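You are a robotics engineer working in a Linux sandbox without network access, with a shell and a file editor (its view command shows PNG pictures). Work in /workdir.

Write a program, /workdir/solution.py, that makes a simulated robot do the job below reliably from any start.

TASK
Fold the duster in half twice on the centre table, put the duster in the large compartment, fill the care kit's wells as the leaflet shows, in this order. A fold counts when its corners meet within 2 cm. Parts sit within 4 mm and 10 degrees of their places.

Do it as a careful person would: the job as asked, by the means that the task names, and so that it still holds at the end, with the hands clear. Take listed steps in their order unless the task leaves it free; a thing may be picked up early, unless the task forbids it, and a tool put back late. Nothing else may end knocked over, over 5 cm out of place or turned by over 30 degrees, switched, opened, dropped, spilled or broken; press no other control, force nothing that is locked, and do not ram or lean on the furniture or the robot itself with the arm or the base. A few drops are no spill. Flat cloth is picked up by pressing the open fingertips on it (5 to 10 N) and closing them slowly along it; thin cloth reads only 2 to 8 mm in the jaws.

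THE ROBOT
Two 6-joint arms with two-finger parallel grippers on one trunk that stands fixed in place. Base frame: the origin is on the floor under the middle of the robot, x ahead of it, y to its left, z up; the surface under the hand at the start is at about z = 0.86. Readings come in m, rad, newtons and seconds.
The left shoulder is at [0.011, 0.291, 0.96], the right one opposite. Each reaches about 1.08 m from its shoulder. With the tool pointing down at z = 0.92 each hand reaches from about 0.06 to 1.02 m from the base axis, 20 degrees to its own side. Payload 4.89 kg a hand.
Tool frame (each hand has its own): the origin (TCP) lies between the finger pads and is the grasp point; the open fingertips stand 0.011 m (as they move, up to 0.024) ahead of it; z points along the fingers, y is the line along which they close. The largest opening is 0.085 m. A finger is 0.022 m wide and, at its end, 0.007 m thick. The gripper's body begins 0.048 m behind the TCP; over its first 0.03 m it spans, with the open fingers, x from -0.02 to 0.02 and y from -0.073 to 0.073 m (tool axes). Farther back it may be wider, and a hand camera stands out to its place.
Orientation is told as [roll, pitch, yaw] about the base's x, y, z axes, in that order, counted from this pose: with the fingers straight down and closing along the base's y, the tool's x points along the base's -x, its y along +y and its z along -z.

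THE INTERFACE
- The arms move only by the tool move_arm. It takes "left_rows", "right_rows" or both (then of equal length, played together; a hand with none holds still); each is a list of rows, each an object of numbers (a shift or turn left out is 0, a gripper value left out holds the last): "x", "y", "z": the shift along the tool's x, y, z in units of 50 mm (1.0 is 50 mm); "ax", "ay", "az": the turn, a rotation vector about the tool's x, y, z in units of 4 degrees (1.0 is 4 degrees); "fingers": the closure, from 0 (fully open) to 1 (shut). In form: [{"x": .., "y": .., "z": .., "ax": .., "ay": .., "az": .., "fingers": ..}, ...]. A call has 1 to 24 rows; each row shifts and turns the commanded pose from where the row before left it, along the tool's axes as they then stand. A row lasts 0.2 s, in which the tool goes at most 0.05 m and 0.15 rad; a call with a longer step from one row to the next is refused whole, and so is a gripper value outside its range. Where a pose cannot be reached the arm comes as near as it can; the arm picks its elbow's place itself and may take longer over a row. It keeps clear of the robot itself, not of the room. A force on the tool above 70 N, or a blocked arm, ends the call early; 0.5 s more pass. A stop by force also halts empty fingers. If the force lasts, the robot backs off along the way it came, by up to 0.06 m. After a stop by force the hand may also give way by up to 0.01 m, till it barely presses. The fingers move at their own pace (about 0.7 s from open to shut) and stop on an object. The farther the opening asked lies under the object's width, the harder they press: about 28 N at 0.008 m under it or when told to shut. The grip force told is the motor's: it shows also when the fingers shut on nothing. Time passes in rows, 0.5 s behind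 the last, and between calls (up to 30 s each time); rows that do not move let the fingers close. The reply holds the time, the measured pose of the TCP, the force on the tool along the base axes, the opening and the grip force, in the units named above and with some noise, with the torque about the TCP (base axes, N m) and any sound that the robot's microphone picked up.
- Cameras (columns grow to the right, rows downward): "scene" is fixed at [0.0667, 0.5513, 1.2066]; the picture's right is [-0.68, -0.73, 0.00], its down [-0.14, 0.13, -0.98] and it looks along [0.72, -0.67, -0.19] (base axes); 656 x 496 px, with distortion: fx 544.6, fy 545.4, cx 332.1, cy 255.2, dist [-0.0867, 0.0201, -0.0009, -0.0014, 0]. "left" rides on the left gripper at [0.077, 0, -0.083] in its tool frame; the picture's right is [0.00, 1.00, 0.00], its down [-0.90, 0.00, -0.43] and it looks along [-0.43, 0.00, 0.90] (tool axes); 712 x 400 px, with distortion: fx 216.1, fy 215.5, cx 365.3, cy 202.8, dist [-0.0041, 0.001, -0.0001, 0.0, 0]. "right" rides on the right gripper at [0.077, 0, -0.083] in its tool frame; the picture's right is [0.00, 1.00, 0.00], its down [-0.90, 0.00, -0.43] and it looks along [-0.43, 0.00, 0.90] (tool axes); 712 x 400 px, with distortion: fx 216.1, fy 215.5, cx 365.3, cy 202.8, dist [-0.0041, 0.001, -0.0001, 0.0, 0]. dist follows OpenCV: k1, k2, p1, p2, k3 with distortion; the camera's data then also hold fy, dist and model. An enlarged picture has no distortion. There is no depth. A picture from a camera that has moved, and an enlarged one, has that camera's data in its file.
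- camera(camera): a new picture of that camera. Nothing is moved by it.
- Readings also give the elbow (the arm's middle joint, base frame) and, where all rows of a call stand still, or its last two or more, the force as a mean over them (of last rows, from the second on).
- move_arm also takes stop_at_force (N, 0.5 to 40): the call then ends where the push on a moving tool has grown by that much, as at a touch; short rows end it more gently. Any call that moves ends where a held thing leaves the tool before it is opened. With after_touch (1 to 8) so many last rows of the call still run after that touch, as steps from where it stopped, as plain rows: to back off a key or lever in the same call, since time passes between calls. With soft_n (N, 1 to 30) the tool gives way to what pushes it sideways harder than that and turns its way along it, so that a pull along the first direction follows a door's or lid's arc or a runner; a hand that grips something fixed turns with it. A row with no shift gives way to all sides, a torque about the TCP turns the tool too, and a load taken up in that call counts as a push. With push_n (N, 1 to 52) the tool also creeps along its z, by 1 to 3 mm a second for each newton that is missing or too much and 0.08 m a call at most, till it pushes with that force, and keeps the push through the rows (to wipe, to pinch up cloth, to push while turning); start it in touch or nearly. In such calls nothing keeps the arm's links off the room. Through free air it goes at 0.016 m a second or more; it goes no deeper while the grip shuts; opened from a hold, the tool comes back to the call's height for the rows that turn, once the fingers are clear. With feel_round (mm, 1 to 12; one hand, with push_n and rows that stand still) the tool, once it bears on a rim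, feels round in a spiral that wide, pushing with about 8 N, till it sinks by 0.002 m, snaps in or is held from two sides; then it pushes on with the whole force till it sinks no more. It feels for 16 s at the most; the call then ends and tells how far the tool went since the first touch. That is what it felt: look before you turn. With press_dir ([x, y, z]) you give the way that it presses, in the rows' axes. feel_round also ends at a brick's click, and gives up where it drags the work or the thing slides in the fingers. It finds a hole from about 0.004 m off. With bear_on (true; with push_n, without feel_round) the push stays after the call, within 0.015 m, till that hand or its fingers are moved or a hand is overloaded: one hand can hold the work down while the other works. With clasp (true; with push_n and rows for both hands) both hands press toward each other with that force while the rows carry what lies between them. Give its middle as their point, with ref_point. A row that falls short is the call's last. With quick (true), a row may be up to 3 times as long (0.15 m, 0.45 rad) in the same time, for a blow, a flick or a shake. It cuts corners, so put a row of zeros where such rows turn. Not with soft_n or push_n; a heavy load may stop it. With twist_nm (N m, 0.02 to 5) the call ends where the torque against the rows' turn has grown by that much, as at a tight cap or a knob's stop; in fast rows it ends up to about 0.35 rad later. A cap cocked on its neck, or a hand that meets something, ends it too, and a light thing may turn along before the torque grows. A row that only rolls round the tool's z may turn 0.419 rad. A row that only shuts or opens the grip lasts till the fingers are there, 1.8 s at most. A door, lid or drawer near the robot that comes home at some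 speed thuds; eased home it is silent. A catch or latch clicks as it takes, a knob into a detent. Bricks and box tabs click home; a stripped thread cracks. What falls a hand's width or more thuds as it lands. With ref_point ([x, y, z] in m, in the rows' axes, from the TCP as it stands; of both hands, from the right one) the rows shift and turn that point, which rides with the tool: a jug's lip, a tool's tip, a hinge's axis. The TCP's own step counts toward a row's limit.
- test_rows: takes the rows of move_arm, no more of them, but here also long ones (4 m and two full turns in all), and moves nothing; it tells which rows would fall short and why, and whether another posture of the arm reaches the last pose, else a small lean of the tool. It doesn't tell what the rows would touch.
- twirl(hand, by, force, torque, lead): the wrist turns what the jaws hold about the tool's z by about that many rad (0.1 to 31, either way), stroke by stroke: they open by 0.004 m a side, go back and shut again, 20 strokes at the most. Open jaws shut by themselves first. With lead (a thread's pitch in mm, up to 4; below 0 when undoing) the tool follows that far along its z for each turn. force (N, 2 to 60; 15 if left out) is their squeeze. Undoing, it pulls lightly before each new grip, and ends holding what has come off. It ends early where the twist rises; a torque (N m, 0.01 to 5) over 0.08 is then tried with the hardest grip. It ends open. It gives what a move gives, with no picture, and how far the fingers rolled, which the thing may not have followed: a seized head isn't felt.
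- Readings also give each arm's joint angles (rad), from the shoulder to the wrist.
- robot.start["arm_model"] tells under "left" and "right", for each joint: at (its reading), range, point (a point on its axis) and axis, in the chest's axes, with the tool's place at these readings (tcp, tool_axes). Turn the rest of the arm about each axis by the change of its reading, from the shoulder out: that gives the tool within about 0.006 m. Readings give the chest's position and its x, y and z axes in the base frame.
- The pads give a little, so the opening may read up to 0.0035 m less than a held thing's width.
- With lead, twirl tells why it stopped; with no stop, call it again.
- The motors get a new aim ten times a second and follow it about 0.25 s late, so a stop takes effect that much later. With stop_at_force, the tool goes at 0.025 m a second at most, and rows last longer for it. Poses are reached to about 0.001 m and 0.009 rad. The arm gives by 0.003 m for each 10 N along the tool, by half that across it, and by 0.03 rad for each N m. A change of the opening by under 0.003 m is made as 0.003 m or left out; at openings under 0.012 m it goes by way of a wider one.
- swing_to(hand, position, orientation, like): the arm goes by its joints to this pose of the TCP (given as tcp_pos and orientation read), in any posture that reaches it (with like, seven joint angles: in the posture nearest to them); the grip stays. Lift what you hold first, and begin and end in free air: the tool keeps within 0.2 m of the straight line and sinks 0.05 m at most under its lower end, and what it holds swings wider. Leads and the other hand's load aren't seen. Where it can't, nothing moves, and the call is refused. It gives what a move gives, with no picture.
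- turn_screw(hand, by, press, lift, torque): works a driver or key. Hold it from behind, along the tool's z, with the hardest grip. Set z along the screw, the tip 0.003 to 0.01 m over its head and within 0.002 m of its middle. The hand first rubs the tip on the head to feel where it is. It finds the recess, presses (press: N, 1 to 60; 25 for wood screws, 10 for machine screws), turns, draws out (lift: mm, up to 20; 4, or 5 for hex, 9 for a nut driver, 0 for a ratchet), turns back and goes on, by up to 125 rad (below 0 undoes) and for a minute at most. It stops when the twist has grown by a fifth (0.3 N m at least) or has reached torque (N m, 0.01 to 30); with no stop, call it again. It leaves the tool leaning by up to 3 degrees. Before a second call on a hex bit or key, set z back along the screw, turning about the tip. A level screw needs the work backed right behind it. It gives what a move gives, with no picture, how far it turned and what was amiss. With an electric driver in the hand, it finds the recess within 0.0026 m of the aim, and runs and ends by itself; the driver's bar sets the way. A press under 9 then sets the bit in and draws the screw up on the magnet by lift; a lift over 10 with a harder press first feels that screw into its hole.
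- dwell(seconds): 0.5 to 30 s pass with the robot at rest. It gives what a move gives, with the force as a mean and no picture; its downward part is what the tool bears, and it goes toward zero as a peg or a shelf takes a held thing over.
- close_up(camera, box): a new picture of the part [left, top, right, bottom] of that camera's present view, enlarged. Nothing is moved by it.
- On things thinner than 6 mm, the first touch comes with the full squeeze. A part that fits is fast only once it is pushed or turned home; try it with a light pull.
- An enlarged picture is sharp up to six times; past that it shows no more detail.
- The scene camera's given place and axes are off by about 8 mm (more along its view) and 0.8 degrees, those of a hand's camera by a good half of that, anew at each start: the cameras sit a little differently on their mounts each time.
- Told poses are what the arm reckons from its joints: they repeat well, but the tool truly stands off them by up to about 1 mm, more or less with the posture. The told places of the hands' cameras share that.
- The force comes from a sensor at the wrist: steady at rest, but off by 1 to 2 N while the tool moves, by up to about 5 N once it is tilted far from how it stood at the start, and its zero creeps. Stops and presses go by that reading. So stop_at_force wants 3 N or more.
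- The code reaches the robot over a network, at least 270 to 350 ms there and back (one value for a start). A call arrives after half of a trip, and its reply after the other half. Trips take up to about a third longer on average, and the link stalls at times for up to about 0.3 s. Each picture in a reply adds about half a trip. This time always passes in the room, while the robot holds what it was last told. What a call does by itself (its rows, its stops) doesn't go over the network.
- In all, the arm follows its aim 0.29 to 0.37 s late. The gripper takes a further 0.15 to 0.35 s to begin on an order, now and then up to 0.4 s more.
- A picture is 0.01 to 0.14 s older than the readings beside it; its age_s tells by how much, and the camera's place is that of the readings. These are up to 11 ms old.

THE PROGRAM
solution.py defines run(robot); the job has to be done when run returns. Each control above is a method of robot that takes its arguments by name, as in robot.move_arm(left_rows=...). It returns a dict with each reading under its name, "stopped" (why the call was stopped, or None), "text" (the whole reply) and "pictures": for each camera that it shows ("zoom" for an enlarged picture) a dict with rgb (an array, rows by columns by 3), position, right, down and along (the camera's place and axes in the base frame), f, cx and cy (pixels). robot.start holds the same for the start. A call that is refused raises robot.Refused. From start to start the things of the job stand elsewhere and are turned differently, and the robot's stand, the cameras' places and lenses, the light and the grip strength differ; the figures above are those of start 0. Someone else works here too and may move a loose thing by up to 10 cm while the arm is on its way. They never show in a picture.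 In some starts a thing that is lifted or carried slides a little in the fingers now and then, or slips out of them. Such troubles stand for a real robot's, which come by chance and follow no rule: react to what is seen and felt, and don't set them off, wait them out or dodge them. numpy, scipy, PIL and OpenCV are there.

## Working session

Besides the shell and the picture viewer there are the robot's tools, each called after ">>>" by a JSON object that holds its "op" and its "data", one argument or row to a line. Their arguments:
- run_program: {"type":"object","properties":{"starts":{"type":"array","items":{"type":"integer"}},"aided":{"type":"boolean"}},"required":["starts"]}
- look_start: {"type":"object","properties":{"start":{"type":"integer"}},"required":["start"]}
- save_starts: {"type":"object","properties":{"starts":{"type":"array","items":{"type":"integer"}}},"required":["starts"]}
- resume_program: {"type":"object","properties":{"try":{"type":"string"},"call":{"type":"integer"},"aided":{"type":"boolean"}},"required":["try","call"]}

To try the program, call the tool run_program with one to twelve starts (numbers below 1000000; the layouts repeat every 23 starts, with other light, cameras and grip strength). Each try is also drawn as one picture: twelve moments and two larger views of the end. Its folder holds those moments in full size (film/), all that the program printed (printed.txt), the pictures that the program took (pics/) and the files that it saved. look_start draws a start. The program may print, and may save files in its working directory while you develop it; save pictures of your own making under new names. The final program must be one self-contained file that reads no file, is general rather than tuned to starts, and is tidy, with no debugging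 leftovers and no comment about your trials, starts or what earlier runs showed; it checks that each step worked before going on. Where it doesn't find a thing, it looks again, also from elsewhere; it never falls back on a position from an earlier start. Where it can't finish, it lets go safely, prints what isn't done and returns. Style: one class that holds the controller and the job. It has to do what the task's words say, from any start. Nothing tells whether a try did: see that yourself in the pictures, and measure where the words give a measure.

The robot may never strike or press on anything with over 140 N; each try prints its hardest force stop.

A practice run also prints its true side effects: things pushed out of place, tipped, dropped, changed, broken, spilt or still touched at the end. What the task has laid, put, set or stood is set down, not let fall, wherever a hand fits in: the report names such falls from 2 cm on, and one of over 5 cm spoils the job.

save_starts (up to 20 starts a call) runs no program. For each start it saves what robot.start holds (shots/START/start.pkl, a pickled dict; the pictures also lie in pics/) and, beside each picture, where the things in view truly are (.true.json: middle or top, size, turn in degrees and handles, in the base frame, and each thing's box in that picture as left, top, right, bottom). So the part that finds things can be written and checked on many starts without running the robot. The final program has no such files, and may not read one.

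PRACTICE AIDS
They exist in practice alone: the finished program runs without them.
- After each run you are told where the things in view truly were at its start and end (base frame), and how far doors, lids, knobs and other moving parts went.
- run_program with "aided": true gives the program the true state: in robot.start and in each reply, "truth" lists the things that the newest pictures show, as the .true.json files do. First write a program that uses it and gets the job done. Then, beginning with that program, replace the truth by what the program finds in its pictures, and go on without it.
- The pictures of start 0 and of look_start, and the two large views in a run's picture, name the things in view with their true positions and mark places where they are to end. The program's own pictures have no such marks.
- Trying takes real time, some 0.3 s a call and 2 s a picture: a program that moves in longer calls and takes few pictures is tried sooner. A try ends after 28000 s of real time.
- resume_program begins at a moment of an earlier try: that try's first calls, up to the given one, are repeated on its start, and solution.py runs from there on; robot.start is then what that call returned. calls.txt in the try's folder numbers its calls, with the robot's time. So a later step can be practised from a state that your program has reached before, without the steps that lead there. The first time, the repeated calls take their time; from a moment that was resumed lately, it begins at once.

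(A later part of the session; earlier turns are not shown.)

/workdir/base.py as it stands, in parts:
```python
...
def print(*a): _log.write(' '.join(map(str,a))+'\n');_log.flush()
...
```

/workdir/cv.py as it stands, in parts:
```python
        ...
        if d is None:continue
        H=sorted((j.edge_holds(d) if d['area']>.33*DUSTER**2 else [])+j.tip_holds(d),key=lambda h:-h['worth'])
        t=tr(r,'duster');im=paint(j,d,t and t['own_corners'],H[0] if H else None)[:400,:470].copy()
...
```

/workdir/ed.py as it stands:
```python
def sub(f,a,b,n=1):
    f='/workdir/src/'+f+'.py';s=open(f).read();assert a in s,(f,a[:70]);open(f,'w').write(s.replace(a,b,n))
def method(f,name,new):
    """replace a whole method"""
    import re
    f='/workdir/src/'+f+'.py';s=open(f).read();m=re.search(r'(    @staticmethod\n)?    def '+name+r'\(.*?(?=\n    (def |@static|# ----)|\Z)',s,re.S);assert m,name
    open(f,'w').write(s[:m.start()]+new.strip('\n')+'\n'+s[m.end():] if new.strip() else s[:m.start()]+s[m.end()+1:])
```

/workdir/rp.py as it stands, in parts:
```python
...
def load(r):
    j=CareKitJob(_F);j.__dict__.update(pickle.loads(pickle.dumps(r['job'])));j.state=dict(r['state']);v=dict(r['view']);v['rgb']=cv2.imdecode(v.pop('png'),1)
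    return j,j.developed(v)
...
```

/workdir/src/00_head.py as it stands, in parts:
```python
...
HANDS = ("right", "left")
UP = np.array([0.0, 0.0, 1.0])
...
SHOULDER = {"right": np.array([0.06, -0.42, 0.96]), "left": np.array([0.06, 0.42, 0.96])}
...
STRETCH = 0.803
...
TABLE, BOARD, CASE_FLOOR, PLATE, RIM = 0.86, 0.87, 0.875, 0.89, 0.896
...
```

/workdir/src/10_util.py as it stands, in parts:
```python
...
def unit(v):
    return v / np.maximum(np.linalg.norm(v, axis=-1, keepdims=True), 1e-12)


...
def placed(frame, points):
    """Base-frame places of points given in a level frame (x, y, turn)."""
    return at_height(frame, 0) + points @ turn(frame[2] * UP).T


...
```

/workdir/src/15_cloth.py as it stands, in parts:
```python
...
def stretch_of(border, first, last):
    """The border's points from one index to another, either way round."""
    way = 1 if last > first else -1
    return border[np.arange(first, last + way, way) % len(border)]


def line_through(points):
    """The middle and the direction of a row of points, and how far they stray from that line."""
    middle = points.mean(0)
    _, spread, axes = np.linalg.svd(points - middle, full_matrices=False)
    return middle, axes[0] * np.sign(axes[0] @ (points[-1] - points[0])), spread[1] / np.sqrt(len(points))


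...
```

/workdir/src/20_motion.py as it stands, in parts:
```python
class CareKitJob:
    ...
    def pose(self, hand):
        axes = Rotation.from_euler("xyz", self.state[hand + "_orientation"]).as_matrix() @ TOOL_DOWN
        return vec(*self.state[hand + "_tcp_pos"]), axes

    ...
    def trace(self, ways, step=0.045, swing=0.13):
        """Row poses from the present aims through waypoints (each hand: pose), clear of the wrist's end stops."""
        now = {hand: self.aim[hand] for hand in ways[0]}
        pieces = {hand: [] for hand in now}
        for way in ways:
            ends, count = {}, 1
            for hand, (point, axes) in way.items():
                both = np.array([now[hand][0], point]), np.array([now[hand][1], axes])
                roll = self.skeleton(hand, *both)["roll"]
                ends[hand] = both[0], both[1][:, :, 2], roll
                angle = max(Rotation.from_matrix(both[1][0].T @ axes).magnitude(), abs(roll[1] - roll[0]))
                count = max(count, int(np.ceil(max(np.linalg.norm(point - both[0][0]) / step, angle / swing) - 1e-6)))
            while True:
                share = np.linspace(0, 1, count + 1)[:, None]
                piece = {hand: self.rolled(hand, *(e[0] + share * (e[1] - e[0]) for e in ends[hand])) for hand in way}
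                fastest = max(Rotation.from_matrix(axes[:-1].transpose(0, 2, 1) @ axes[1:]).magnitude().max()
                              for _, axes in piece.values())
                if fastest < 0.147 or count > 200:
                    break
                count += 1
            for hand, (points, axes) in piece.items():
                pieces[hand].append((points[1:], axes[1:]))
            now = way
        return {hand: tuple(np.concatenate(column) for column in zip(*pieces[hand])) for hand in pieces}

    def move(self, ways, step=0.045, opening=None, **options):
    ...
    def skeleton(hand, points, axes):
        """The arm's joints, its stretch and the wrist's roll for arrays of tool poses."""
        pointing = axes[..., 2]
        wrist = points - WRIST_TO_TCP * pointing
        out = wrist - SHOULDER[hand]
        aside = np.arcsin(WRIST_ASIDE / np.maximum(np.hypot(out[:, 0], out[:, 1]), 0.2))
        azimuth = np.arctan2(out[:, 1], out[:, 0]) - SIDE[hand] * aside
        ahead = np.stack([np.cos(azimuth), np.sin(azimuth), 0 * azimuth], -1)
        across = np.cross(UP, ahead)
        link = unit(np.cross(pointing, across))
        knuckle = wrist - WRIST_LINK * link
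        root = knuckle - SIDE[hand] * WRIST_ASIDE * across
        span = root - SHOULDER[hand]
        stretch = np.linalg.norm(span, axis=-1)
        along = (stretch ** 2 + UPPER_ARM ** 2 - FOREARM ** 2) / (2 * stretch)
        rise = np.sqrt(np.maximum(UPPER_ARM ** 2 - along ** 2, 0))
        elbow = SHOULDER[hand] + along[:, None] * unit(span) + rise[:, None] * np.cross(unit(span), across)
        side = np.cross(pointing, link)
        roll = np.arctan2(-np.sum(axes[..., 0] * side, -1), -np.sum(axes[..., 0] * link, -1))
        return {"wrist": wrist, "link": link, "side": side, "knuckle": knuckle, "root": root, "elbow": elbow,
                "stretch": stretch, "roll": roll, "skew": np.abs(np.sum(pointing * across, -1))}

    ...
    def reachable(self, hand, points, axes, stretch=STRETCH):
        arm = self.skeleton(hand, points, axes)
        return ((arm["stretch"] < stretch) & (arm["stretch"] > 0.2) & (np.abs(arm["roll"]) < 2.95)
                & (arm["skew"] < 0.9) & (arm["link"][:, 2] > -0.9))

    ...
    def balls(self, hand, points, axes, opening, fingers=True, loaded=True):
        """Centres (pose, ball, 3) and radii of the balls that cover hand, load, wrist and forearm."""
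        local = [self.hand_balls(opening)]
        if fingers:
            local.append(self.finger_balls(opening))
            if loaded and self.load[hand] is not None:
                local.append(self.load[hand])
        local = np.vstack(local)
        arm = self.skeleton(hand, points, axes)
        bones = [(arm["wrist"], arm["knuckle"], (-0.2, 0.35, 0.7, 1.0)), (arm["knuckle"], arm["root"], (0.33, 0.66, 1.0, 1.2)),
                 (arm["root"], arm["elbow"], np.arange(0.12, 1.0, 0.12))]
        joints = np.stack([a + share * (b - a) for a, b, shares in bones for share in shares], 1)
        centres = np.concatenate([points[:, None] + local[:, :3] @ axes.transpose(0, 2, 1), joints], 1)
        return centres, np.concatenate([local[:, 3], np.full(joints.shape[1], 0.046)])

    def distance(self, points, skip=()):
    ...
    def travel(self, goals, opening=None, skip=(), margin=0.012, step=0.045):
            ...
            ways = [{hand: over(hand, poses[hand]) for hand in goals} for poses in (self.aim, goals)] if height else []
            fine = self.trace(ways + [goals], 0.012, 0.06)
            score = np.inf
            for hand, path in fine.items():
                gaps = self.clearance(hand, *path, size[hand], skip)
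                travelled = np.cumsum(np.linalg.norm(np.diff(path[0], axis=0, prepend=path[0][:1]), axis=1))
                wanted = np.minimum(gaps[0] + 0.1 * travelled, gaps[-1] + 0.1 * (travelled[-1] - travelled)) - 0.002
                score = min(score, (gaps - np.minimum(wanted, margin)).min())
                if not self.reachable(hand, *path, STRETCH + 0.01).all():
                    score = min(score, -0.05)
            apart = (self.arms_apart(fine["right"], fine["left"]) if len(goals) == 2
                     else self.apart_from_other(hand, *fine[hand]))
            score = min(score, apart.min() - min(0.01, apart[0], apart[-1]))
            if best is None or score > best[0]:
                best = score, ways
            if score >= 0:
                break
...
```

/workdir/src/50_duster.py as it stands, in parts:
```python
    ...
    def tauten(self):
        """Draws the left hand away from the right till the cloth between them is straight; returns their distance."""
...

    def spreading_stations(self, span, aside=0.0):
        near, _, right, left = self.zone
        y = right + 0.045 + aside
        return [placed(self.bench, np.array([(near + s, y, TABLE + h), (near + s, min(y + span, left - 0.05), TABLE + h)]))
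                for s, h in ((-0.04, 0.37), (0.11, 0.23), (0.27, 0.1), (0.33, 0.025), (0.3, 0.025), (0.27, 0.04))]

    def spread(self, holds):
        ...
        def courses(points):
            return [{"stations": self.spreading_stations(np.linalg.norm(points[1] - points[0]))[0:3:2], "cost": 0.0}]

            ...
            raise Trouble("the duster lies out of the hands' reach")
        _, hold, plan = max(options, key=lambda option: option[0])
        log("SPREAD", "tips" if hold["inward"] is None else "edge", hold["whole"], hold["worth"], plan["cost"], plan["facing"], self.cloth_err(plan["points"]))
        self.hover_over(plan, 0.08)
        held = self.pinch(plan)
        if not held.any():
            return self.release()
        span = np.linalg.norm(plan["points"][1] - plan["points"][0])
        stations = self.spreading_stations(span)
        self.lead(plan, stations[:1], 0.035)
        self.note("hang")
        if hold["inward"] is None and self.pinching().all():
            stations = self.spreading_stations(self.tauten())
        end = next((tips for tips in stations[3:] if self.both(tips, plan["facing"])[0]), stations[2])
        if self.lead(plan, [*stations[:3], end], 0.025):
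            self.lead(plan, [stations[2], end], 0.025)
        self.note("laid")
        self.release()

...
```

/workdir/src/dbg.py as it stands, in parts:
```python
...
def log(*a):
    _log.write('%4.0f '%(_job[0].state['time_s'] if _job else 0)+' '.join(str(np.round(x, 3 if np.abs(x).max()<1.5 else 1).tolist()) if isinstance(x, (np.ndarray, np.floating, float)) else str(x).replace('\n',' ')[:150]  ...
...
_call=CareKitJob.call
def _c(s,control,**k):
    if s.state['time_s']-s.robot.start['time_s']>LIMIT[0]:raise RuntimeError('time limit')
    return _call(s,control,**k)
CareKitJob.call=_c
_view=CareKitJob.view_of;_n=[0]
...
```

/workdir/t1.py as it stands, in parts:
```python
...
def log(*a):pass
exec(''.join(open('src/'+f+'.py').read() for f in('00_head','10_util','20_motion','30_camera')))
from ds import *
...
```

View /workdir/v/a.png

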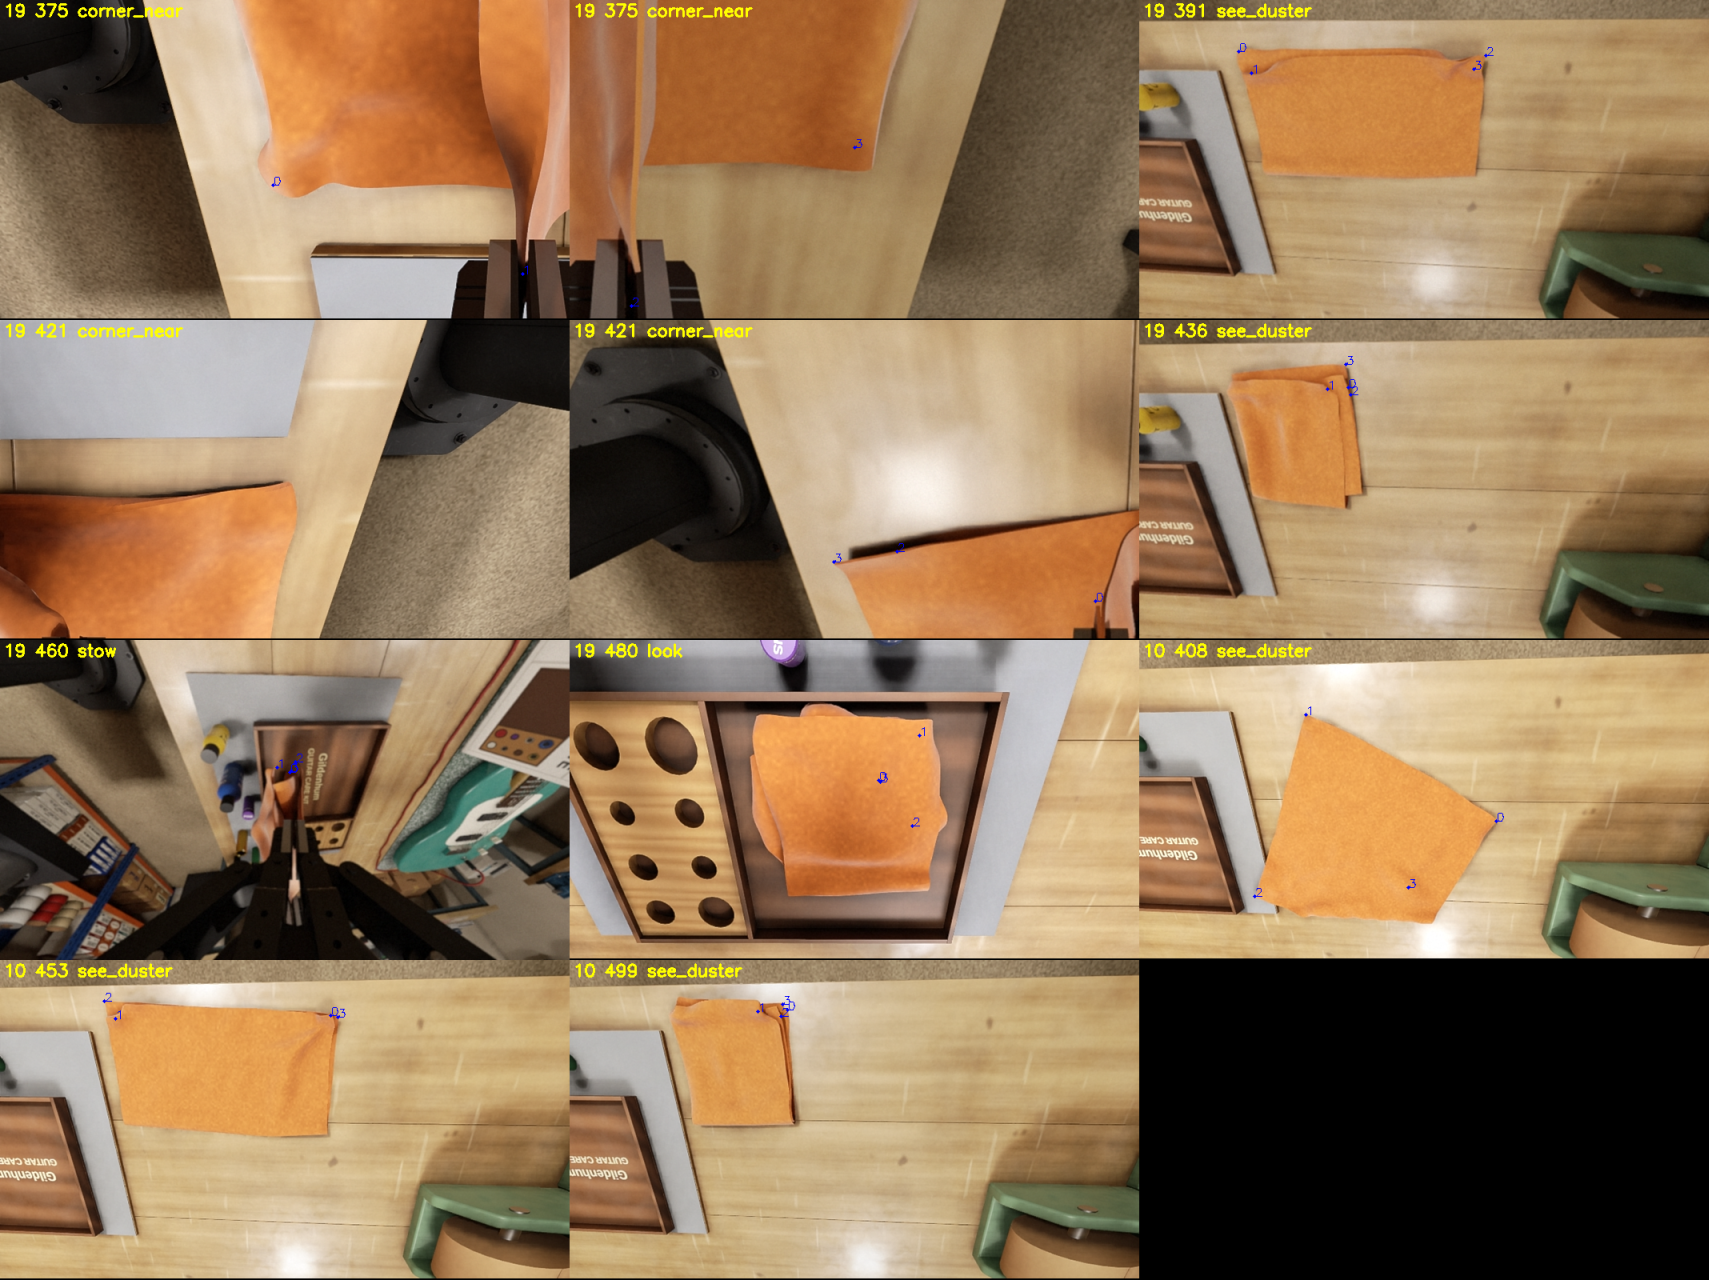

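```bash
cd /workdir; for s in 0 3 4 7 11 16 18; do echo "== $s"; grep -v '^  *\(File\|~\|\^\|self\|s\.\|raise\)' runs/015_start$s/log.txt | tail -4 | cut -c1-190; grep -E 'in (spread|fold|pinch|release|hover_over|tauten|see_duster)' runs/015_start$s/log.txt | cut -c1-80; grep -n -i 'reach' runs/015_start$s/calls.txt | tail -2 | cut -c1-250; done; tail -3 runs/015_start3/calls.txt | cut -c1-300
```

```text
== 0
 309 SEEN 0 0.50 0.344 0.180 0.47 (118,316,16) (338,326,1) (129,366,1) (-13,309,-8) | tips (-97,-360,287) (208,271,365) w [85.3, 84.8] F 
 309 SPREAD tips False 0.039 0.04 (-1, -1) c3:42 c1:20 span 320
ion.py", line 1684, in fold_duster
<run_path>.Trouble: the arm was stopped: stopped in row 16 (left hand): the arm was blocked (arm near the other arm); the commanded pose is now the measured one
ion.py", line 1684, in fold_duster
  File "solution.py", line 1542, in spread
  File "solution.py", line 1493, in hover_over
== 3
 496 shut 0.42 (294,147,1) (322,14,1) (148,60,1) (114,180,1) | tips (128,165,1) (348,28,4) w [0.0, 1.6] F 
 497 lifted 0.43 (294,147,1) (318,12,1) (152,53,1) (116,182,6) | tips (128,165,28) (348,28,30) w [0.0, 1.6] F 
^^^^^^^
<run_path>.Trouble: the arms were stopped: out of reach
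  File "solution.py", line 1684, in fold_duster
  File "solution.py", line 1548, in spread
== 4
 301 SEEN 0 0.36 0.302 0.126 0.35 (65,222,1) (83,322,8) (367,300,12) (131,248,15) | tips (-94,-463,284) (206,242,368) w [85.3, 85.3] F 
 301 SPREAD edge False 0.209 1.9 (-1, -1) c1:13 c2:25 span 251
,placed(s.case,vec(0,.06,PLATE)),.3,vec(.13,.13,0));s.note('END')
<run_path>.Trouble: the arm was stopped: out of reach
  File "solution.py", line 1684, in fold_duster
  File "solution.py", line 1542, in spread
  File "solution.py", line 1493, in hover_over
== 7
 165 opened 0.38 (291,32,22) (186,234,4) (319,439,9) (225,275,2) | tips (303,43,31) (307,408,26) w [30.4, 30.0] F 
 173 SEEN 0 0.40 0.418 0.154 0.39 (272,26,6) (186,234,4) (319,440,8) (225,275,2) | tips (-206,-410,286) (141,268,359) w [84.8, 85.2] F 
 173 SPREAD edge True 0.299 4.4 (1, -1) c1:17 c2:20 span 213
<run_path>.Trouble: the duster is out of the hands' reach
  File "solution.py", line 1684, in fold_duster
  File "solution.py", line 1542, in spread
  File "solution.py", line 1492, in hover_over
== 11
 298 shut 0.72 (330,22,5) (85,158,3) (83,294,1) (346,270,17) | tips (98,292,1) (320,278,2) w [2.3, 2.0] F 
 300 lifted 0.73 (331,23,4) (85,159,3) (83,293,26) (346,271,40) | tips (98,292,27) (320,279,26) w [2.3, 2.0] F 
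^^^^^^^
<run_path>.Trouble: the arms were stopped: out of reach
  File "solution.py", line 1684, in fold_duster
  File "solution.py", line 1548, in spread
== 16
ght',placed(s.case,vec(0,.06,PLATE)),.3,vec(.13,.13,0));s.note('END')
    folds = 0 if self.fold(whole[:4], 1) is None else 1
    if not self.pinch(plan).all():
<run_path>.Trouble: the arms were stopped: out of reach
  File "solution.py", line 1682, in fold_duster
  File "solution.py", line 1593, in fold
  File "solution.py", line 1497, in pinch
== 18
 319 shut 0.7 (158,30,5) (378,42,1) (295,263,14) (115,275,2) | tips (131,273,4) (317,263,2) w [2.0, 4.4] F 
 321 lifted 0.67 (157,32,7) (378,47,5) (295,265,40) (115,275,29) | tips (130,274,30) (317,263,29) w [2.0, 2.4] F 
^^^^^^^
<run_path>.Trouble: the arms were stopped: out of reach
  File "solution.py", line 1684, in fold_duster
  File "solution.py", line 1548, in spread
198 495.7 s move_arm
199 497.3 s move_arm
200 498.7 s move_arm
```

```bash
cd /workdir; cat src/40_parts.py
```

```text
    # ---- handling the parts ----

    def grips(self, name):
        """Ways to hold a part, cheapest first: (cost, lean from its axis, its foot and its axis in the tool frame)."""
        radius, _, body, _ = PARTS[name]["shape"][0]
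        tip, length = tip_ahead(2 * radius), self.length(name)
        heights = np.arange(0.0005, length, 0.001)
        options = []
        for lean, height, beyond in itertools.product(np.radians([0, 10, 20, 30, 38, 45, 52, 64, 75, 90, 105]),
                                                      np.arange(0.01, body - 0.005, 0.004), (0.0, 0.005, 0.01)):
            for side in (1, -1) if lean else (1,):
                axis = vec(side * np.sin(lean), 0, -np.cos(lean))
                foot = vec(0, 0, tip - beyond) - height * axis
                x, _, z = (foot + heights[:, None] * axis).T
                held = heights[(np.abs(x) < 0.0105) & (z < tip) & (z > tip - 0.037) & (heights < body)]
                fouls = (np.abs(x) < 0.02 + radius) & (z - radius * np.sin(lean) < tip - np.where(heights < body, 0.04, 0.056))
                if len(held) >= 10 and not fouls.any() and (beyond == 0 or lean > 0.6):
                    cost = 0.06 * max(22 - len(held), 0) + 15 * abs(held.mean() - 0.45 * length)
                    options.append((cost + (2 * lean if lean < 0.6 else abs(lean - (0.8 if lean < 1 else 1.57))), lean, foot, axis))
        return sorted(options, key=lambda option: option[0])

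    @staticmethod
    def holds(grip, foot, axis, spins):
        """Tool poses, one for each spin about its axis, that hold a part at the given pose in the given grip."""
        first = unit(np.cross(UP if abs(axis[2]) < 0.95 else vec(1, 0, 0), axis))
        closing = turn(np.outer(spins, axis)) @ first
        world = tool_axes(np.broadcast_to(axis, closing.shape), closing)
        axes = world @ tool_axes(grip[3], vec(0, 1, 0)).T
        return foot - axes @ grip[2], axes

    def take_as_held(self, name, part):
        """Notes how a part at a pose lies in the right hand, and points round it, and under it, to keep clear of things."""
        point, axes = self.pose("right")
        foot, axis = (part["foot"] - point) @ axes * vec(1, 0, 1), unit(part["axis"] @ axes * vec(1, 0, 1))
        self.grip = 0.0, np.arccos(-axis[2]), foot, axis
        ring = turn(np.outer(np.arange(8) * np.pi / 4, axis)) @ vec(0, 1, 0)
        points = np.vstack([foot + height * axis + 1.08 * radius * ring for radius, low, high, _ in PARTS[name]["shape"]
                            for height in np.linspace(low, high, 3)])
        points = np.vstack([points, points[:8] - SAG * UP @ axes])
        self.load["right"] = np.column_stack([points, np.zeros(len(points))])

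    def held_pose(self):
        point, axes = self.pose("right")
        return {"foot": point + axes @ self.grip[2], "axis": axes @ self.grip[3], "mark": 1.0}

    def best_hold(self, name, grip, foot, axis, spare, at_well=False):
        """The cost and the spin of the best way to stand at a part's pose, with the fingers so much wider than it."""
        spins = np.arange(36) * np.pi / 18 if abs(axis[2]) > 0.2 else vec(0, np.pi)
        points, axes = self.holds(grip, foot, axis, spins)
        good = axes[:, 2, 2] < -0.57
        for rise in (0.0, 0.045):
            good &= self.reachable("right", points + rise * UP, axes, STRETCH + 0.004 * (rise > 0))
        if not good.any():
            return np.inf, 0.0
        spins, points, axes = spins[good], points[good], axes[good]
        opening = 2 * PARTS[name]["shape"][0][0] + spare
        floor = np.min([self.clearance("right", points, axes, size, list(self.parts), False) for size in (opening, opening - spare)], 0)
        around = np.min([self.clearance("right", points + rise * UP, axes, opening, [name, *self.fixtures], False)
                         for rise in (0.0, 0.02, 0.045)], 0)
        cost = (3 * np.clip(1 - around / 0.008, 0, 1) + 0.3 * np.clip(1 - floor / 0.003, 0, 1) + 2 * np.abs(axes[:, 2, 1])
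                + (0.5 if at_well else 0.2) * (1 + axes[:, 0, 0]) + 0.1 * np.abs(self.skeleton("right", points, axes)["roll"]))
        cost[(around < 0.001) | (floor < 0.0005)] = np.inf
        return cost.min(), spins[np.argmin(cost)]

    def free_spots(self, name, origin, lying):
        """Level places away from the duster's side where a part can be put down, the nearest and roomiest first."""
        near, far, right, left = self.board
        radius = self.length(name) / 2 if lying else PARTS[name]["shape"][0][0]
        local = grid((near + 0.012, far - 0.1, right - 0.14, left - 0.12), 0.012, 0).reshape(-1, 3)
        level = ~inside(local, self.board, radius + 0.02) | inside(local, self.board, -radius - 0.008) & (not lying)
        spots = placed(self.bench, local[level & (local[:, 0] > near + radius)])
        spots = spots[~inside(in_frame(self.case, spots), CASE_AREA, radius + 0.012)]
        spots[:, 2] = self.support(spots)
        room = np.minimum(self.distance(spots + 0.015 * UP, [name, *self.fixtures]) - radius, 0.05)
        cost = np.linalg.norm(spots - origin, axis=1) - 12 * room
        chosen = []
        for index in np.argsort(cost):
            if room[index] > 0.02 and all(np.linalg.norm(spots[index] - other) > 0.05 for other in chosen):
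                chosen.append(spots[index])
        return chosen[:5]

    def plan_move(self, name, to_well):
        """How to take a part nearer to its well: straight in, else stood up, else laid with its top toward the robot."""
        radius = PARTS[name]["shape"][0][0]
        part = self.held_pose() if self.grip else self.parts[name]
        toward = -heading(self.bench[2])
        beds = [spot + radius * UP - toward * self.length(name) / 2 for spot in self.free_spots(name, part["foot"], True)]
        for at_well, least, most, feet, axis in ((True, 0.0, 0.6, [self.well(name)] if to_well else [], UP),
                                                 (False, 0.0, 1.0, self.free_spots(name, part["foot"], False), UP),
                                                 (False, 0.6, 2.5, beds, toward)):
            best = {"cost": np.inf}
            for grip in [self.grip] if self.grip else self.grips(name):
                if feet and grip[0] < best["cost"] and least <= grip[1] < most:
                    taking, spin = (0.0, 0.0) if self.grip else self.best_hold(name, grip, part["foot"], part["axis"], TAKING_ROOM)
                    for rank, foot in enumerate(feet if grip[0] + taking < best["cost"] else ()):
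                        putting, end_spin = self.best_hold(name, grip, foot, axis, LEAVING_ROOM, at_well)
                        cost = grip[0] + taking + putting + 0.2 * rank
                        if cost < best["cost"]:
                            best = {"cost": cost, "grip": grip, "spin": spin, "at_well": at_well,
                                    "foot": foot, "axis": axis, "end_spin": end_spin}
            if best["cost"] < np.inf:
                return best
        raise Trouble("no way to move the " + name)

    def hold_pose(self, grip, part, spin):
        points, axes = self.holds(grip, part["foot"], part["axis"], [spin])
        return points[0], axes[0]

    def hover(self, pose, opening):
        """The lowest pose straight above the given one that is well clear of everything."""
        points = pose[0] + np.outer(np.arange(0.015, 0.16, 0.005), UP)
        axes = np.broadcast_to(pose[1], (len(points), 3, 3))
        free = self.clearance("right", points, axes, opening) > 0.013
        if self.load["right"] is None:
            free &= self.clearance("right", points, axes, 0.01) > 0.013
        return self.within_reach("right", points[min(len(free) - np.argmin(free[::-1]), len(free) - 1) if not free.all() else 0], pose[1])

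    def seen_again(self, name, view):
        """A resting part's pose fitted anew in one view."""
        return self.fit_part(name, [view], self.parts[name]["foot"], self.parts[name]["axis"], freedom(self.parts[name]["axis"]))

    def all_in_place(self, view, target):
        """Whether the loose parts round the target are still where they were last seen, as far as a view shows."""
        for name, known in self.parts.items():
            if name not in self.seated | {target} and known["mark"] > 0 and np.linalg.norm(self.middle(name) - self.middle(target)) < 0.16:
                part = self.seen_again(name, view)
                if part["visible"] > 0.7 and part["mark"] < 0.8 * LIKELY:
                    log("moved?", name, part["mark"], part["visible"], self.err(name, known))
                    return False
        return True

    def approach(self, name, to_well):
        """Brings the hand over a part, confirms by sight where it is, and returns the plan for moving it."""
        doubted = None
        for _ in range(4):
            if self.parts.get(name, {"mark": 0})["mark"] == 0:
                self.survey()
                if name in self.seated:
                    return None
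                if self.parts.get(name, {"mark": 0})["mark"] == 0:
                    raise Trouble("the " + name + " was not found")
            plan, before = self.plan_move(name, to_well), self.parts[name]
            self.travel({"right": self.hover(self.hold_pose(plan["grip"], before, plan["spin"]), FULL_OPENING)}, FULL_OPENING)
            undisturbed = doubted is not None or self.all_in_place(self.picture("right"), name)
            part = self.seen_again(name, self.close_up("right", self.middle(name) + (self.length(name) / 2 + 0.015) * CORNERS))
            moved = np.linalg.norm(part["foot"] - before["foot"])
            log("approach", name, plan["at_well"], plan["cost"], "lean", plan["grip"][1], undisturbed, part["mark"], moved, self.err(name, part))
            if undisturbed and part["mark"] > (LIKELY if moved < 0.004 else SURE):
                self.parts[name] = part
                if moved < 0.004:
                    return plan
            elif doubted is not None and np.linalg.norm(doubted - before["foot"]) < 0.005:
                return plan
            else:
                doubted, before["mark"] = before["foot"], 0.0
        raise Trouble("the " + name + " could not be seen clearly")

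    def gripping(self, name):
        return abs(self.width("right") - 2 * PARTS[name]["shape"][0][0] + 0.001) < 0.0045

    def steer(self, offset, goal):
        """Shifts the right hand sideways till the readings put a point of the tool frame over the goal."""
        for _ in range(3):
            point, axes = self.pose("right")
            miss = at_height(goal - point - axes @ offset, 0)
            if np.linalg.norm(miss) < 0.0003:
                break
            self.shift(["right"], miss)

    def take(self, name, plan):
        point, axes = self.hold_pose(plan["grip"], self.parts[name], plan["spin"])
        width = 2 * PARTS[name]["shape"][0][0]
        self.move([{"right": (self.hover((point, axes), width + TAKING_ROOM)[0], axes)}], opening=width + TAKING_ROOM)
        stop = self.move([{"right": (point, axes)}], 0.006, stop_at_force=6)
        if stop and np.linalg.norm(self.pose("right")[0] - point) > 0.004:
            raise Trouble("the fingers met something above the " + name)
        self.steer(plan["grip"][2], self.parts[name]["foot"])
        self.stay(["right"], 3, np.linspace(width + 0.006, width - 0.01, 3))
        self.call("dwell", seconds=0.5)
        if not self.gripping(name):
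            raise Trouble("the " + name + " is not in the fingers: %.4f" % self.width("right"))
        self.take_as_held(name, self.parts.pop(name))

    def skimming(self, ways):
        """Row poses through waypoints, each as low as is clear of things, and how far the held part is over the ground."""
        points, axes = self.trace([{"right": pose} for pose in ways], CARRY_STEP, 0.09)["right"]
        points, axes = np.vstack([self.aim["right"][0], points]), np.concatenate([[self.aim["right"][1]], axes])
        points[:, 2] = 0
        centres, radii = self.balls("right", points, axes, self.width("right"))
        rungs = np.arange(1.09, 0.875, -0.005)
        free = np.array([(self.distance(centres + rung * UP) - radii).min(-1) > 0.007 for rung in rungs])
        lowest = rungs[np.maximum(np.argmin(free, 0) - 1, 0)]
        rows = np.arange(len(points))
        points[:, 2] = np.max(lowest - 0.01 * np.maximum(np.abs(rows[:, None] - rows) - 1, 0), 1)
        bottom = points[:, 2] + (axes[:, 2] @ self.load["right"][:, :3].T).min(1)
        return points, axes, bottom - self.support(points)

    def carry(self, name, goal):
        """Takes the held part to a pose gently and low, and as far as can be over the case, whose walls would stop a roll."""
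        middle = self.grip[2] + self.grip[3] * self.length(name) / 2
        near, far, right, left = widened(CASE_AREA, -0.045)

        def over_case(pose, aside):
            local = np.clip(in_frame(self.case, pose[0] + pose[1] @ middle) + vec(0, aside, 0), (near, right, 0), (far, left, 2))
            return placed(self.case, local) - pose[1] @ middle, pose[1]

        best = np.inf, None
        for ways in [[over_case(self.aim["right"], aside), over_case(goal, 0), goal] for aside in (0, -0.07, 0.07)] + [[goal]]:
            points, axes, fall = self.skimming(ways)
            exposed = ~inside(in_frame(self.case, points + axes @ middle), CASE_AREA, -0.015)
            turning = np.linalg.norm(np.gradient(axes @ self.grip[3], axis=0), axis=1) > 0.02
            risk = np.sum((fall + 0.02) * (1 + exposed * (2 + 3 * turning)))
            if risk < best[0] and self.reachable("right", points, axes, STRETCH + 0.008).all():
                best = risk, (points, axes)
        if best[1] is None:
            return self.travel({"right": goal}, step=CARRY_STEP)
        stop = (self.move([{"right": (best[1][0][0], best[1][1][0])}], CARRY_STEP) or self.play({"right": best[1]})
                or self.move([{"right": goal}], CARRY_STEP))
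        if stop:
            raise Trouble("the arm was stopped: " + stop)

    def track_case(self, view):
        """Measures the case anew from close by, so that the arm's own small errors drop out; tells whether it could."""
        case, fit = self.fit_case([view], self.case, reaches=(0.004, 0.002, 0.001), play=0.004)
        log("sight", fit, (placed(case, vec(0, -0.1, 0)) - placed(self.case, vec(0, -0.1, 0)))[:2] * 1000)
        if fit > 0.45:
            self.set_case(case)
        return fit > 0.45

    def lower(self, goal):
        """Lowers the held part till it touches; returns how far above its goal its foot should then be."""
        down = self.held_pose()["foot"][2] - goal[2] + 0.008
        self.shift(["right"], -down * UP, step=0.004, stop_at_force=4)
        log("lower", (self.held_pose()["foot"] - goal) * 1000, vec(*self.state["right_contact_force"]))
        return self.held_pose()["foot"][2] - goal[2]

    def set_down(self, plan):
        """Brings the held part down on its goal, feeling for the well if it meets the rim; returns how far it stays short."""
        goal = plan["foot"]
        point, axes = self.hold_pose(self.grip, plan, plan["end_spin"])
        self.move([{"right": (at_height(point, self.aim["right"][0][2]), axes)}], CARRY_STEP)
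        over = goal[2] + (0.023 if plan["at_well"] else 0.01)
        if self.shift(["right"], min(over - self.held_pose()["foot"][2], 0) * UP, step=0.005, stop_at_force=4):
            return self.held_pose()["foot"][2] - goal[2]
        self.steer(self.grip[2], goal)
        short = self.lower(goal)
        if plan["at_well"] and 0.008 < short < PLATE - CASE_FLOOR + 0.006:
            self.stay(["right"], 3, push_n=5, feel_round=4, press_dir=(-UP @ self.aim["right"][1]).tolist())
            log("feel", (self.held_pose()["foot"] - goal) * 1000)
            if self.held_pose()["foot"][2] < goal[2] + short - 0.0015:
                short = self.lower(goal)
        return short

    def put(self, name, plan):
        """Carries the held part to its goal. One that has slid in the fingers is stood on a free spot, to be taken anew."""
        sighted = True
        for _ in range(3):
            self.carry(name, self.hover(self.hold_pose(self.grip, plan, plan["end_spin"]), self.width("right")))
            if self.gripping(name) and plan["at_well"]:
                sighted = self.track_case(self.close_up("right", plan["foot"] + vec(-0.01, 0, 0.015) + vec(0.06, 0.08, 0) * CORNERS))
                plan["foot"] = self.well(name)
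                log("inhand", name, self.err(name, self.held_pose()))
            short = self.set_down(plan) if self.gripping(name) and (sighted or not plan["at_well"]) else np.inf
            if not self.gripping(name):
                break
            if short < (0.008 if plan["at_well"] else 0.04):
                self.let_go(name, {"foot": plan["foot"], "axis": plan["axis"], "mark": float(sighted)})
                return plan["at_well"]
            if short < np.inf:
                held = self.held_pose()
                self.take_as_held(name, {**held, "foot": at_height(held["foot"], min(held["foot"][2], PLATE))})
                self.shift(["right"], 0.02 * UP, step=0.01)
            log("REGRIP", name, short)
            plan = self.plan_move(name, False)
        raise Trouble("the " + name + " could not be put down")

    def let_go(self, name, part):
        opening = 2 * PARTS[name]["shape"][0][0] + LEAVING_ROOM
        self.stay(["right"], 4, np.minimum(opening, np.linspace(opening - 0.006, opening + 0.003, 4)))
        self.grip = self.load["right"] = None
        self.parts[name] = part
        point, axes = self.aim["right"]
        self.move([{"right": (point + 0.015 * UP, axes)}, {"right": self.hover((point, axes), FULL_OPENING)}], 0.012)

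    def check_seat(self, name):
        """Looks whether the part just let go stands in its well."""
        self.stay(["right"], 3, FULL_OPENING)
        view = self.close_up("right", self.middle(name) + vec(0.06, 0.08, 0.04) * CORNERS)
        self.seated.add(name)
        self.track_case(view)
        if not self.sits(name, [view]):
            self.survey()

    def recover(self, name):
        """After a trouble: puts down what is still held, draws the hand back and looks at everything anew."""
        self.fixtures.pop("unseen", None)
        if self.grip and self.gripping(name):
            self.shift(["right"], (TABLE - 0.02 - self.held_pose()["foot"][2]) * UP, step=0.005, stop_at_force=4)
        self.grip = self.load["right"] = None
        self.stay(["right"], 3, min(max(self.width("right"), 2 * PARTS[name]["shape"][0][0] + LEAVING_ROOM), FULL_OPENING))
        point, axes = self.aim["right"]
        self.move([{"right": self.within_reach("right", at_height(point, max(point[2], 1.02)), axes)}], 0.02)
        self.survey()

    def move_part(self, name, to_well):
        """One move of a part toward its well; tells whether it went as planned."""
        try:
            plan = self.approach(name, to_well)
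            if plan:
                self.take(name, plan)
                if self.put(name, plan):
                    self.check_seat(name)
            return True
        except Trouble as trouble:
            log("TROUBLE", trouble)
            self.recover(name)
            return False

    def fill_wells(self):
        """Seats the parts in the leaflet's order, and goes over them again as long as a last look finds one amiss."""
        patience = dict.fromkeys(PARTS, 10)
        for _ in range(3):
            for name in PARTS:
                while name not in self.seated and patience[name] > 0:
                    patience[name] -= 1 if self.move_part(name, True) else 3
            self.survey()
            if all(name in self.seated or patience[name] <= 0 for name in PARTS):
                break
```

```bash
cd /workdir
cat > tmp/p.py <<'E'
from ed import *
sub('20_motion','''            for hand, (points, axes) in piece.items():
                pieces[hand].append((points[1:], axes[1:]))
''','''            for hand, (points, axes) in piece.items():
                arm = self.skeleton(hand, points, axes)
                points = points - np.maximum(arm["stretch"] - STRETCH - 0.004, 0)[:, None] * unit(arm["root"] - SHOULDER[hand])
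                pieces[hand].append((points[1:], axes[1:]))
''')
sub('20_motion','"root": root, "elbow": elbow,\n','"root": root, "elbow": elbow,\n                "aside": knuckle - root, ')
sub('20_motion','''"aside": knuckle - root,                 "stretch"''','''"aside": knuckle - root, "stretch"''')
sub('20_motion','''        bones = [(arm["wrist"], arm["knuckle"], (-0.2, 0.35, 0.7, 1.0)), (arm["knuckle"], arm["root"], (0.33, 0.66, 1.0, 1.2)),
                 (arm["root"], arm["elbow"], np.arange(0.12, 1.0, 0.12))]
        joints = np.stack([a + share * (b - a) for a, b, shares in bones for share in shares], 1)
        centres = np.concatenate([points[:, None] + local[:, :3] @ axes.transpose(0, 2, 1), joints], 1)
        return centres, np.concatenate([local[:, 3], np.full(joints.shape[1], 0.046)])
''','''        bones = [(arm["wrist"], arm["knuckle"], (-0.2, 0.35, 0.7, 1.0), 0.046),
                 (arm["knuckle"], arm["root"], (0.33, 0.66, 1.0, 1.2), 0.046),
                 (arm["root"], arm["elbow"], np.arange(0.12, 0.9, 0.12), 0.046),
                 (arm["elbow"], arm["elbow"] + arm["aside"], (0.0, 0.5, 1.1), 0.07),
                 (arm["elbow"] + arm["aside"], SHOULDER[hand] + arm["aside"], (0.2, 0.4, 0.6), 0.065)]
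        joints = np.stack([a + share * (b - a) for a, b, shares, _ in bones for share in shares], 1)
        centres = np.concatenate([points[:, None] + local[:, :3] @ axes.transpose(0, 2, 1), joints], 1)
        return centres, np.concatenate([local[:, 3], [radius for *_, shares, radius in bones for _ in shares]])
''')
sub('20_motion','"""Centres (pose, ball, 3) and radii of the balls that cover hand, load, wrist and forearm."""','"""Centres (pose, ball, 3) and radii of the balls that cover hand, load and arm."""')
sub('20_motion','''                if not self.reachable(hand, *path, STRETCH + 0.01).all():''','''                if not self.reachable(hand, *path, STRETCH + 0.006).all():''')
method('50_duster','tip_holds','''
    @staticmethod
    def tip_holds(duster):
        """Pairs of places to pinch: at a tip of the outline, and beside another tip that lies far from it.

        Held askew like this, the duster's free corners do not come to lie on each other.
        """
        border, holds = duster["border"], []
        for (tip, other), way in itertools.product(itertools.permutations(duster["corners"], 2), (-1, 1)):
            index = other["index"] + 60 * way
            middle, along, wavy = line_through(stretch_of(border, index - 15, index + 15))
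            points = np.array([tip["point"] + 0.022 * tip["inward"], middle + 0.008 * np.cross(UP, along)])
            span = min(np.linalg.norm(tip["point"] - other["point"]), 0.25, np.linalg.norm(points[1] - points[0]) + 0.08)
            holds.append({"points": points, "inward": None, "whole": False,
                          "worth": 0.15 * span * (1 + 0.4 * tip["mark"] + 0.2 * other["mark"] - min(100 * wavy, 0.3))})
        return holds
''')
method('50_duster','spreading_stations','''
    def spreading_stations(self, span, reach):
        """The fingertips' way to drag out a duster that hangs from them, ending so far from the table's edge."""
        near, _, right, left = self.zone
        y = right + np.clip((left - right - span) / 2, 0.045, 0.065)
        return [placed(self.bench, np.array([(near + s, y, TABLE + h), (near + s, min(y + span, left - 0.05), TABLE + h)]))
                for s, h in ((-0.04, 0.37), (reach - 0.22, 0.22), (reach - 0.06, 0.09), (reach, 0.025), (reach - 0.03, 0.025), (reach - 0.05, 0.04))]
''')
sub('50_duster','self.spreading_stations(np.linalg.norm(points[1] - points[0]))[0:3:2]','self.spreading_stations(np.linalg.norm(points[1] - points[0]), 0.3)[0:3:2]')
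sub('50_duster','''        stations = self.spreading_stations(span)
''','''        stations = self.spreading_stations(span, 0.32)
''')
sub('50_duster','''            stations = self.spreading_stations(self.tauten())
''','''            stations = self.spreading_stations(self.tauten(), 0.28)
''')
sub('dbg','''    return _call(s,control,**k)
''','''    r=_call(s,control,**k)
    if 'out of reach' in r['text'] or (r['stopped'] and 'stop_at_force' not in k):
        log('STOP',r['stopped'],[l[:140] for l in r['text'].split('\\n') if 'reach' in l][:1],[(round(float(a['stretch'][0]),3),round(float(a['roll'][0]),2)) for a in (s.skeleton(h,*(x[None] for x in s.pose(h))) for h in HANDS)])
    return r
''')
E
PYTHONPATH=.:$PYTHONPATH python3 tmp/p.py; grep -n '"aside"' src/20_motion.py; python3 - <<'E'
import pickle
d=pickle.load(open('/workdir/shots/3/start.pkl','rb'));print(d.keys())
import json,glob
for t in json.load(open(glob.glob('/workdir/shots/3/pics/*scene*.true.json')[0]))['things'] if 0 else []:print(t)
print(open(glob.glob('/workdir/shots/3/pics/*scene*.true.json')[0]).read()[:1500])
E
```

```text
121:                "aside": knuckle - root, "stretch": stretch, "roll": roll, "skew": np.abs(np.sum(pointing * across, -1))}
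168:                 (arm["elbow"], arm["elbow"] + arm["aside"], (0.0, 0.5, 1.1), 0.07),
169:                 (arm["elbow"] + arm["aside"], SHOULDER[hand] + arm["aside"], (0.2, 0.4, 0.6), 0.065)]
dict_keys(['stopped', 'text', 'time_s', 'left_tcp_pos', 'left_orientation', 'left_contact_force', 'left_wrist_torque', 'left_grip_width', 'left_grip_force', 'left_joint angles', 'left_elbow', 'right_tcp_pos', 'right_orientation', 'right_contact_force', 'right_wrist_torque', 'right_grip_width', 'right_grip_force', 'right_joint angles', 'right_elbow', 'chest position', 'chest axes', 'pictures', 'arm_model'])
{"time_s": 0.0, "things": [{"name": "duster", "centre": [0.721, 0.187, 0.88], "corners": [[0.703, 0.295, 0.861], [0.679, 0.116, 0.865], [0.777, 0.1, 0.869], [0.756, 0.27, 0.861]], "top_z": 0.918, "own_corners": [[0.745, 0.075, 0.861], [0.758, 0.176, 0.861], [0.703, 0.295, 0.861], [0.69, 0.108, 0.866]], "lies_open": 0.2, "box": [260, 200, 336, 250]}, {"name": "centre table", "top": [1.015, 0.1, 0.86], "size": [1.46, 0.89], "yaw": 90.0}, {"name": "large compartment", "top": [0.779, -0.161, 0.875], "size": [0.202, 0.2], "yaw": -90.0}, {"name": "polish bottle", "centre": [0.634, -0.091, 0.92], "size": [0.034, 0.034, 0.1], "yaw": -128.0, "tilt": 0, "foot_top_z": [0.87, 0.97], "box": [292, 238, 314, 301]}, {"name": "fret oil bottle", "centre": [0.583, -0.156, 0.901], "size": [0.026, 0.026, 0.082], "yaw": -32.0, "tilt": 0, "foot_top_z": [0.86, 0.942], "box": [278, 278, 297, 334]}, {"name": "dusting brush", "centre": [0.648, -0.257, 0.906], "size": [0.024, 0.024, 0.072], "yaw": 173.0, "tilt": 0, "foot_top_z": [0.87, 0.942], "box": [350, 301, 367, 347]}, {"name": "guitar slide", "centre": [0.689, -0.01, 0.899], "size": [0.024, 0.024, 0.058], "yaw": 139.0, "tilt": 0, "foot_top_z": [0.87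, 0.928], "box": [308, 236, 322, 273]}, {"name": "bridge pin tube", "centre": [0.615, -0.371, 0.895], "size": [0.022, 0.022, 0.05], "yaw": -116.0, "tilt": 0, "foot_top_z": [0.87, 0.92], "box": [366, 365, 386, 408]}, {"name": "lube stick", "centre": [0.71, -0.454, 0.883], "size": [0.018, 0.018, 0.046], "y
```

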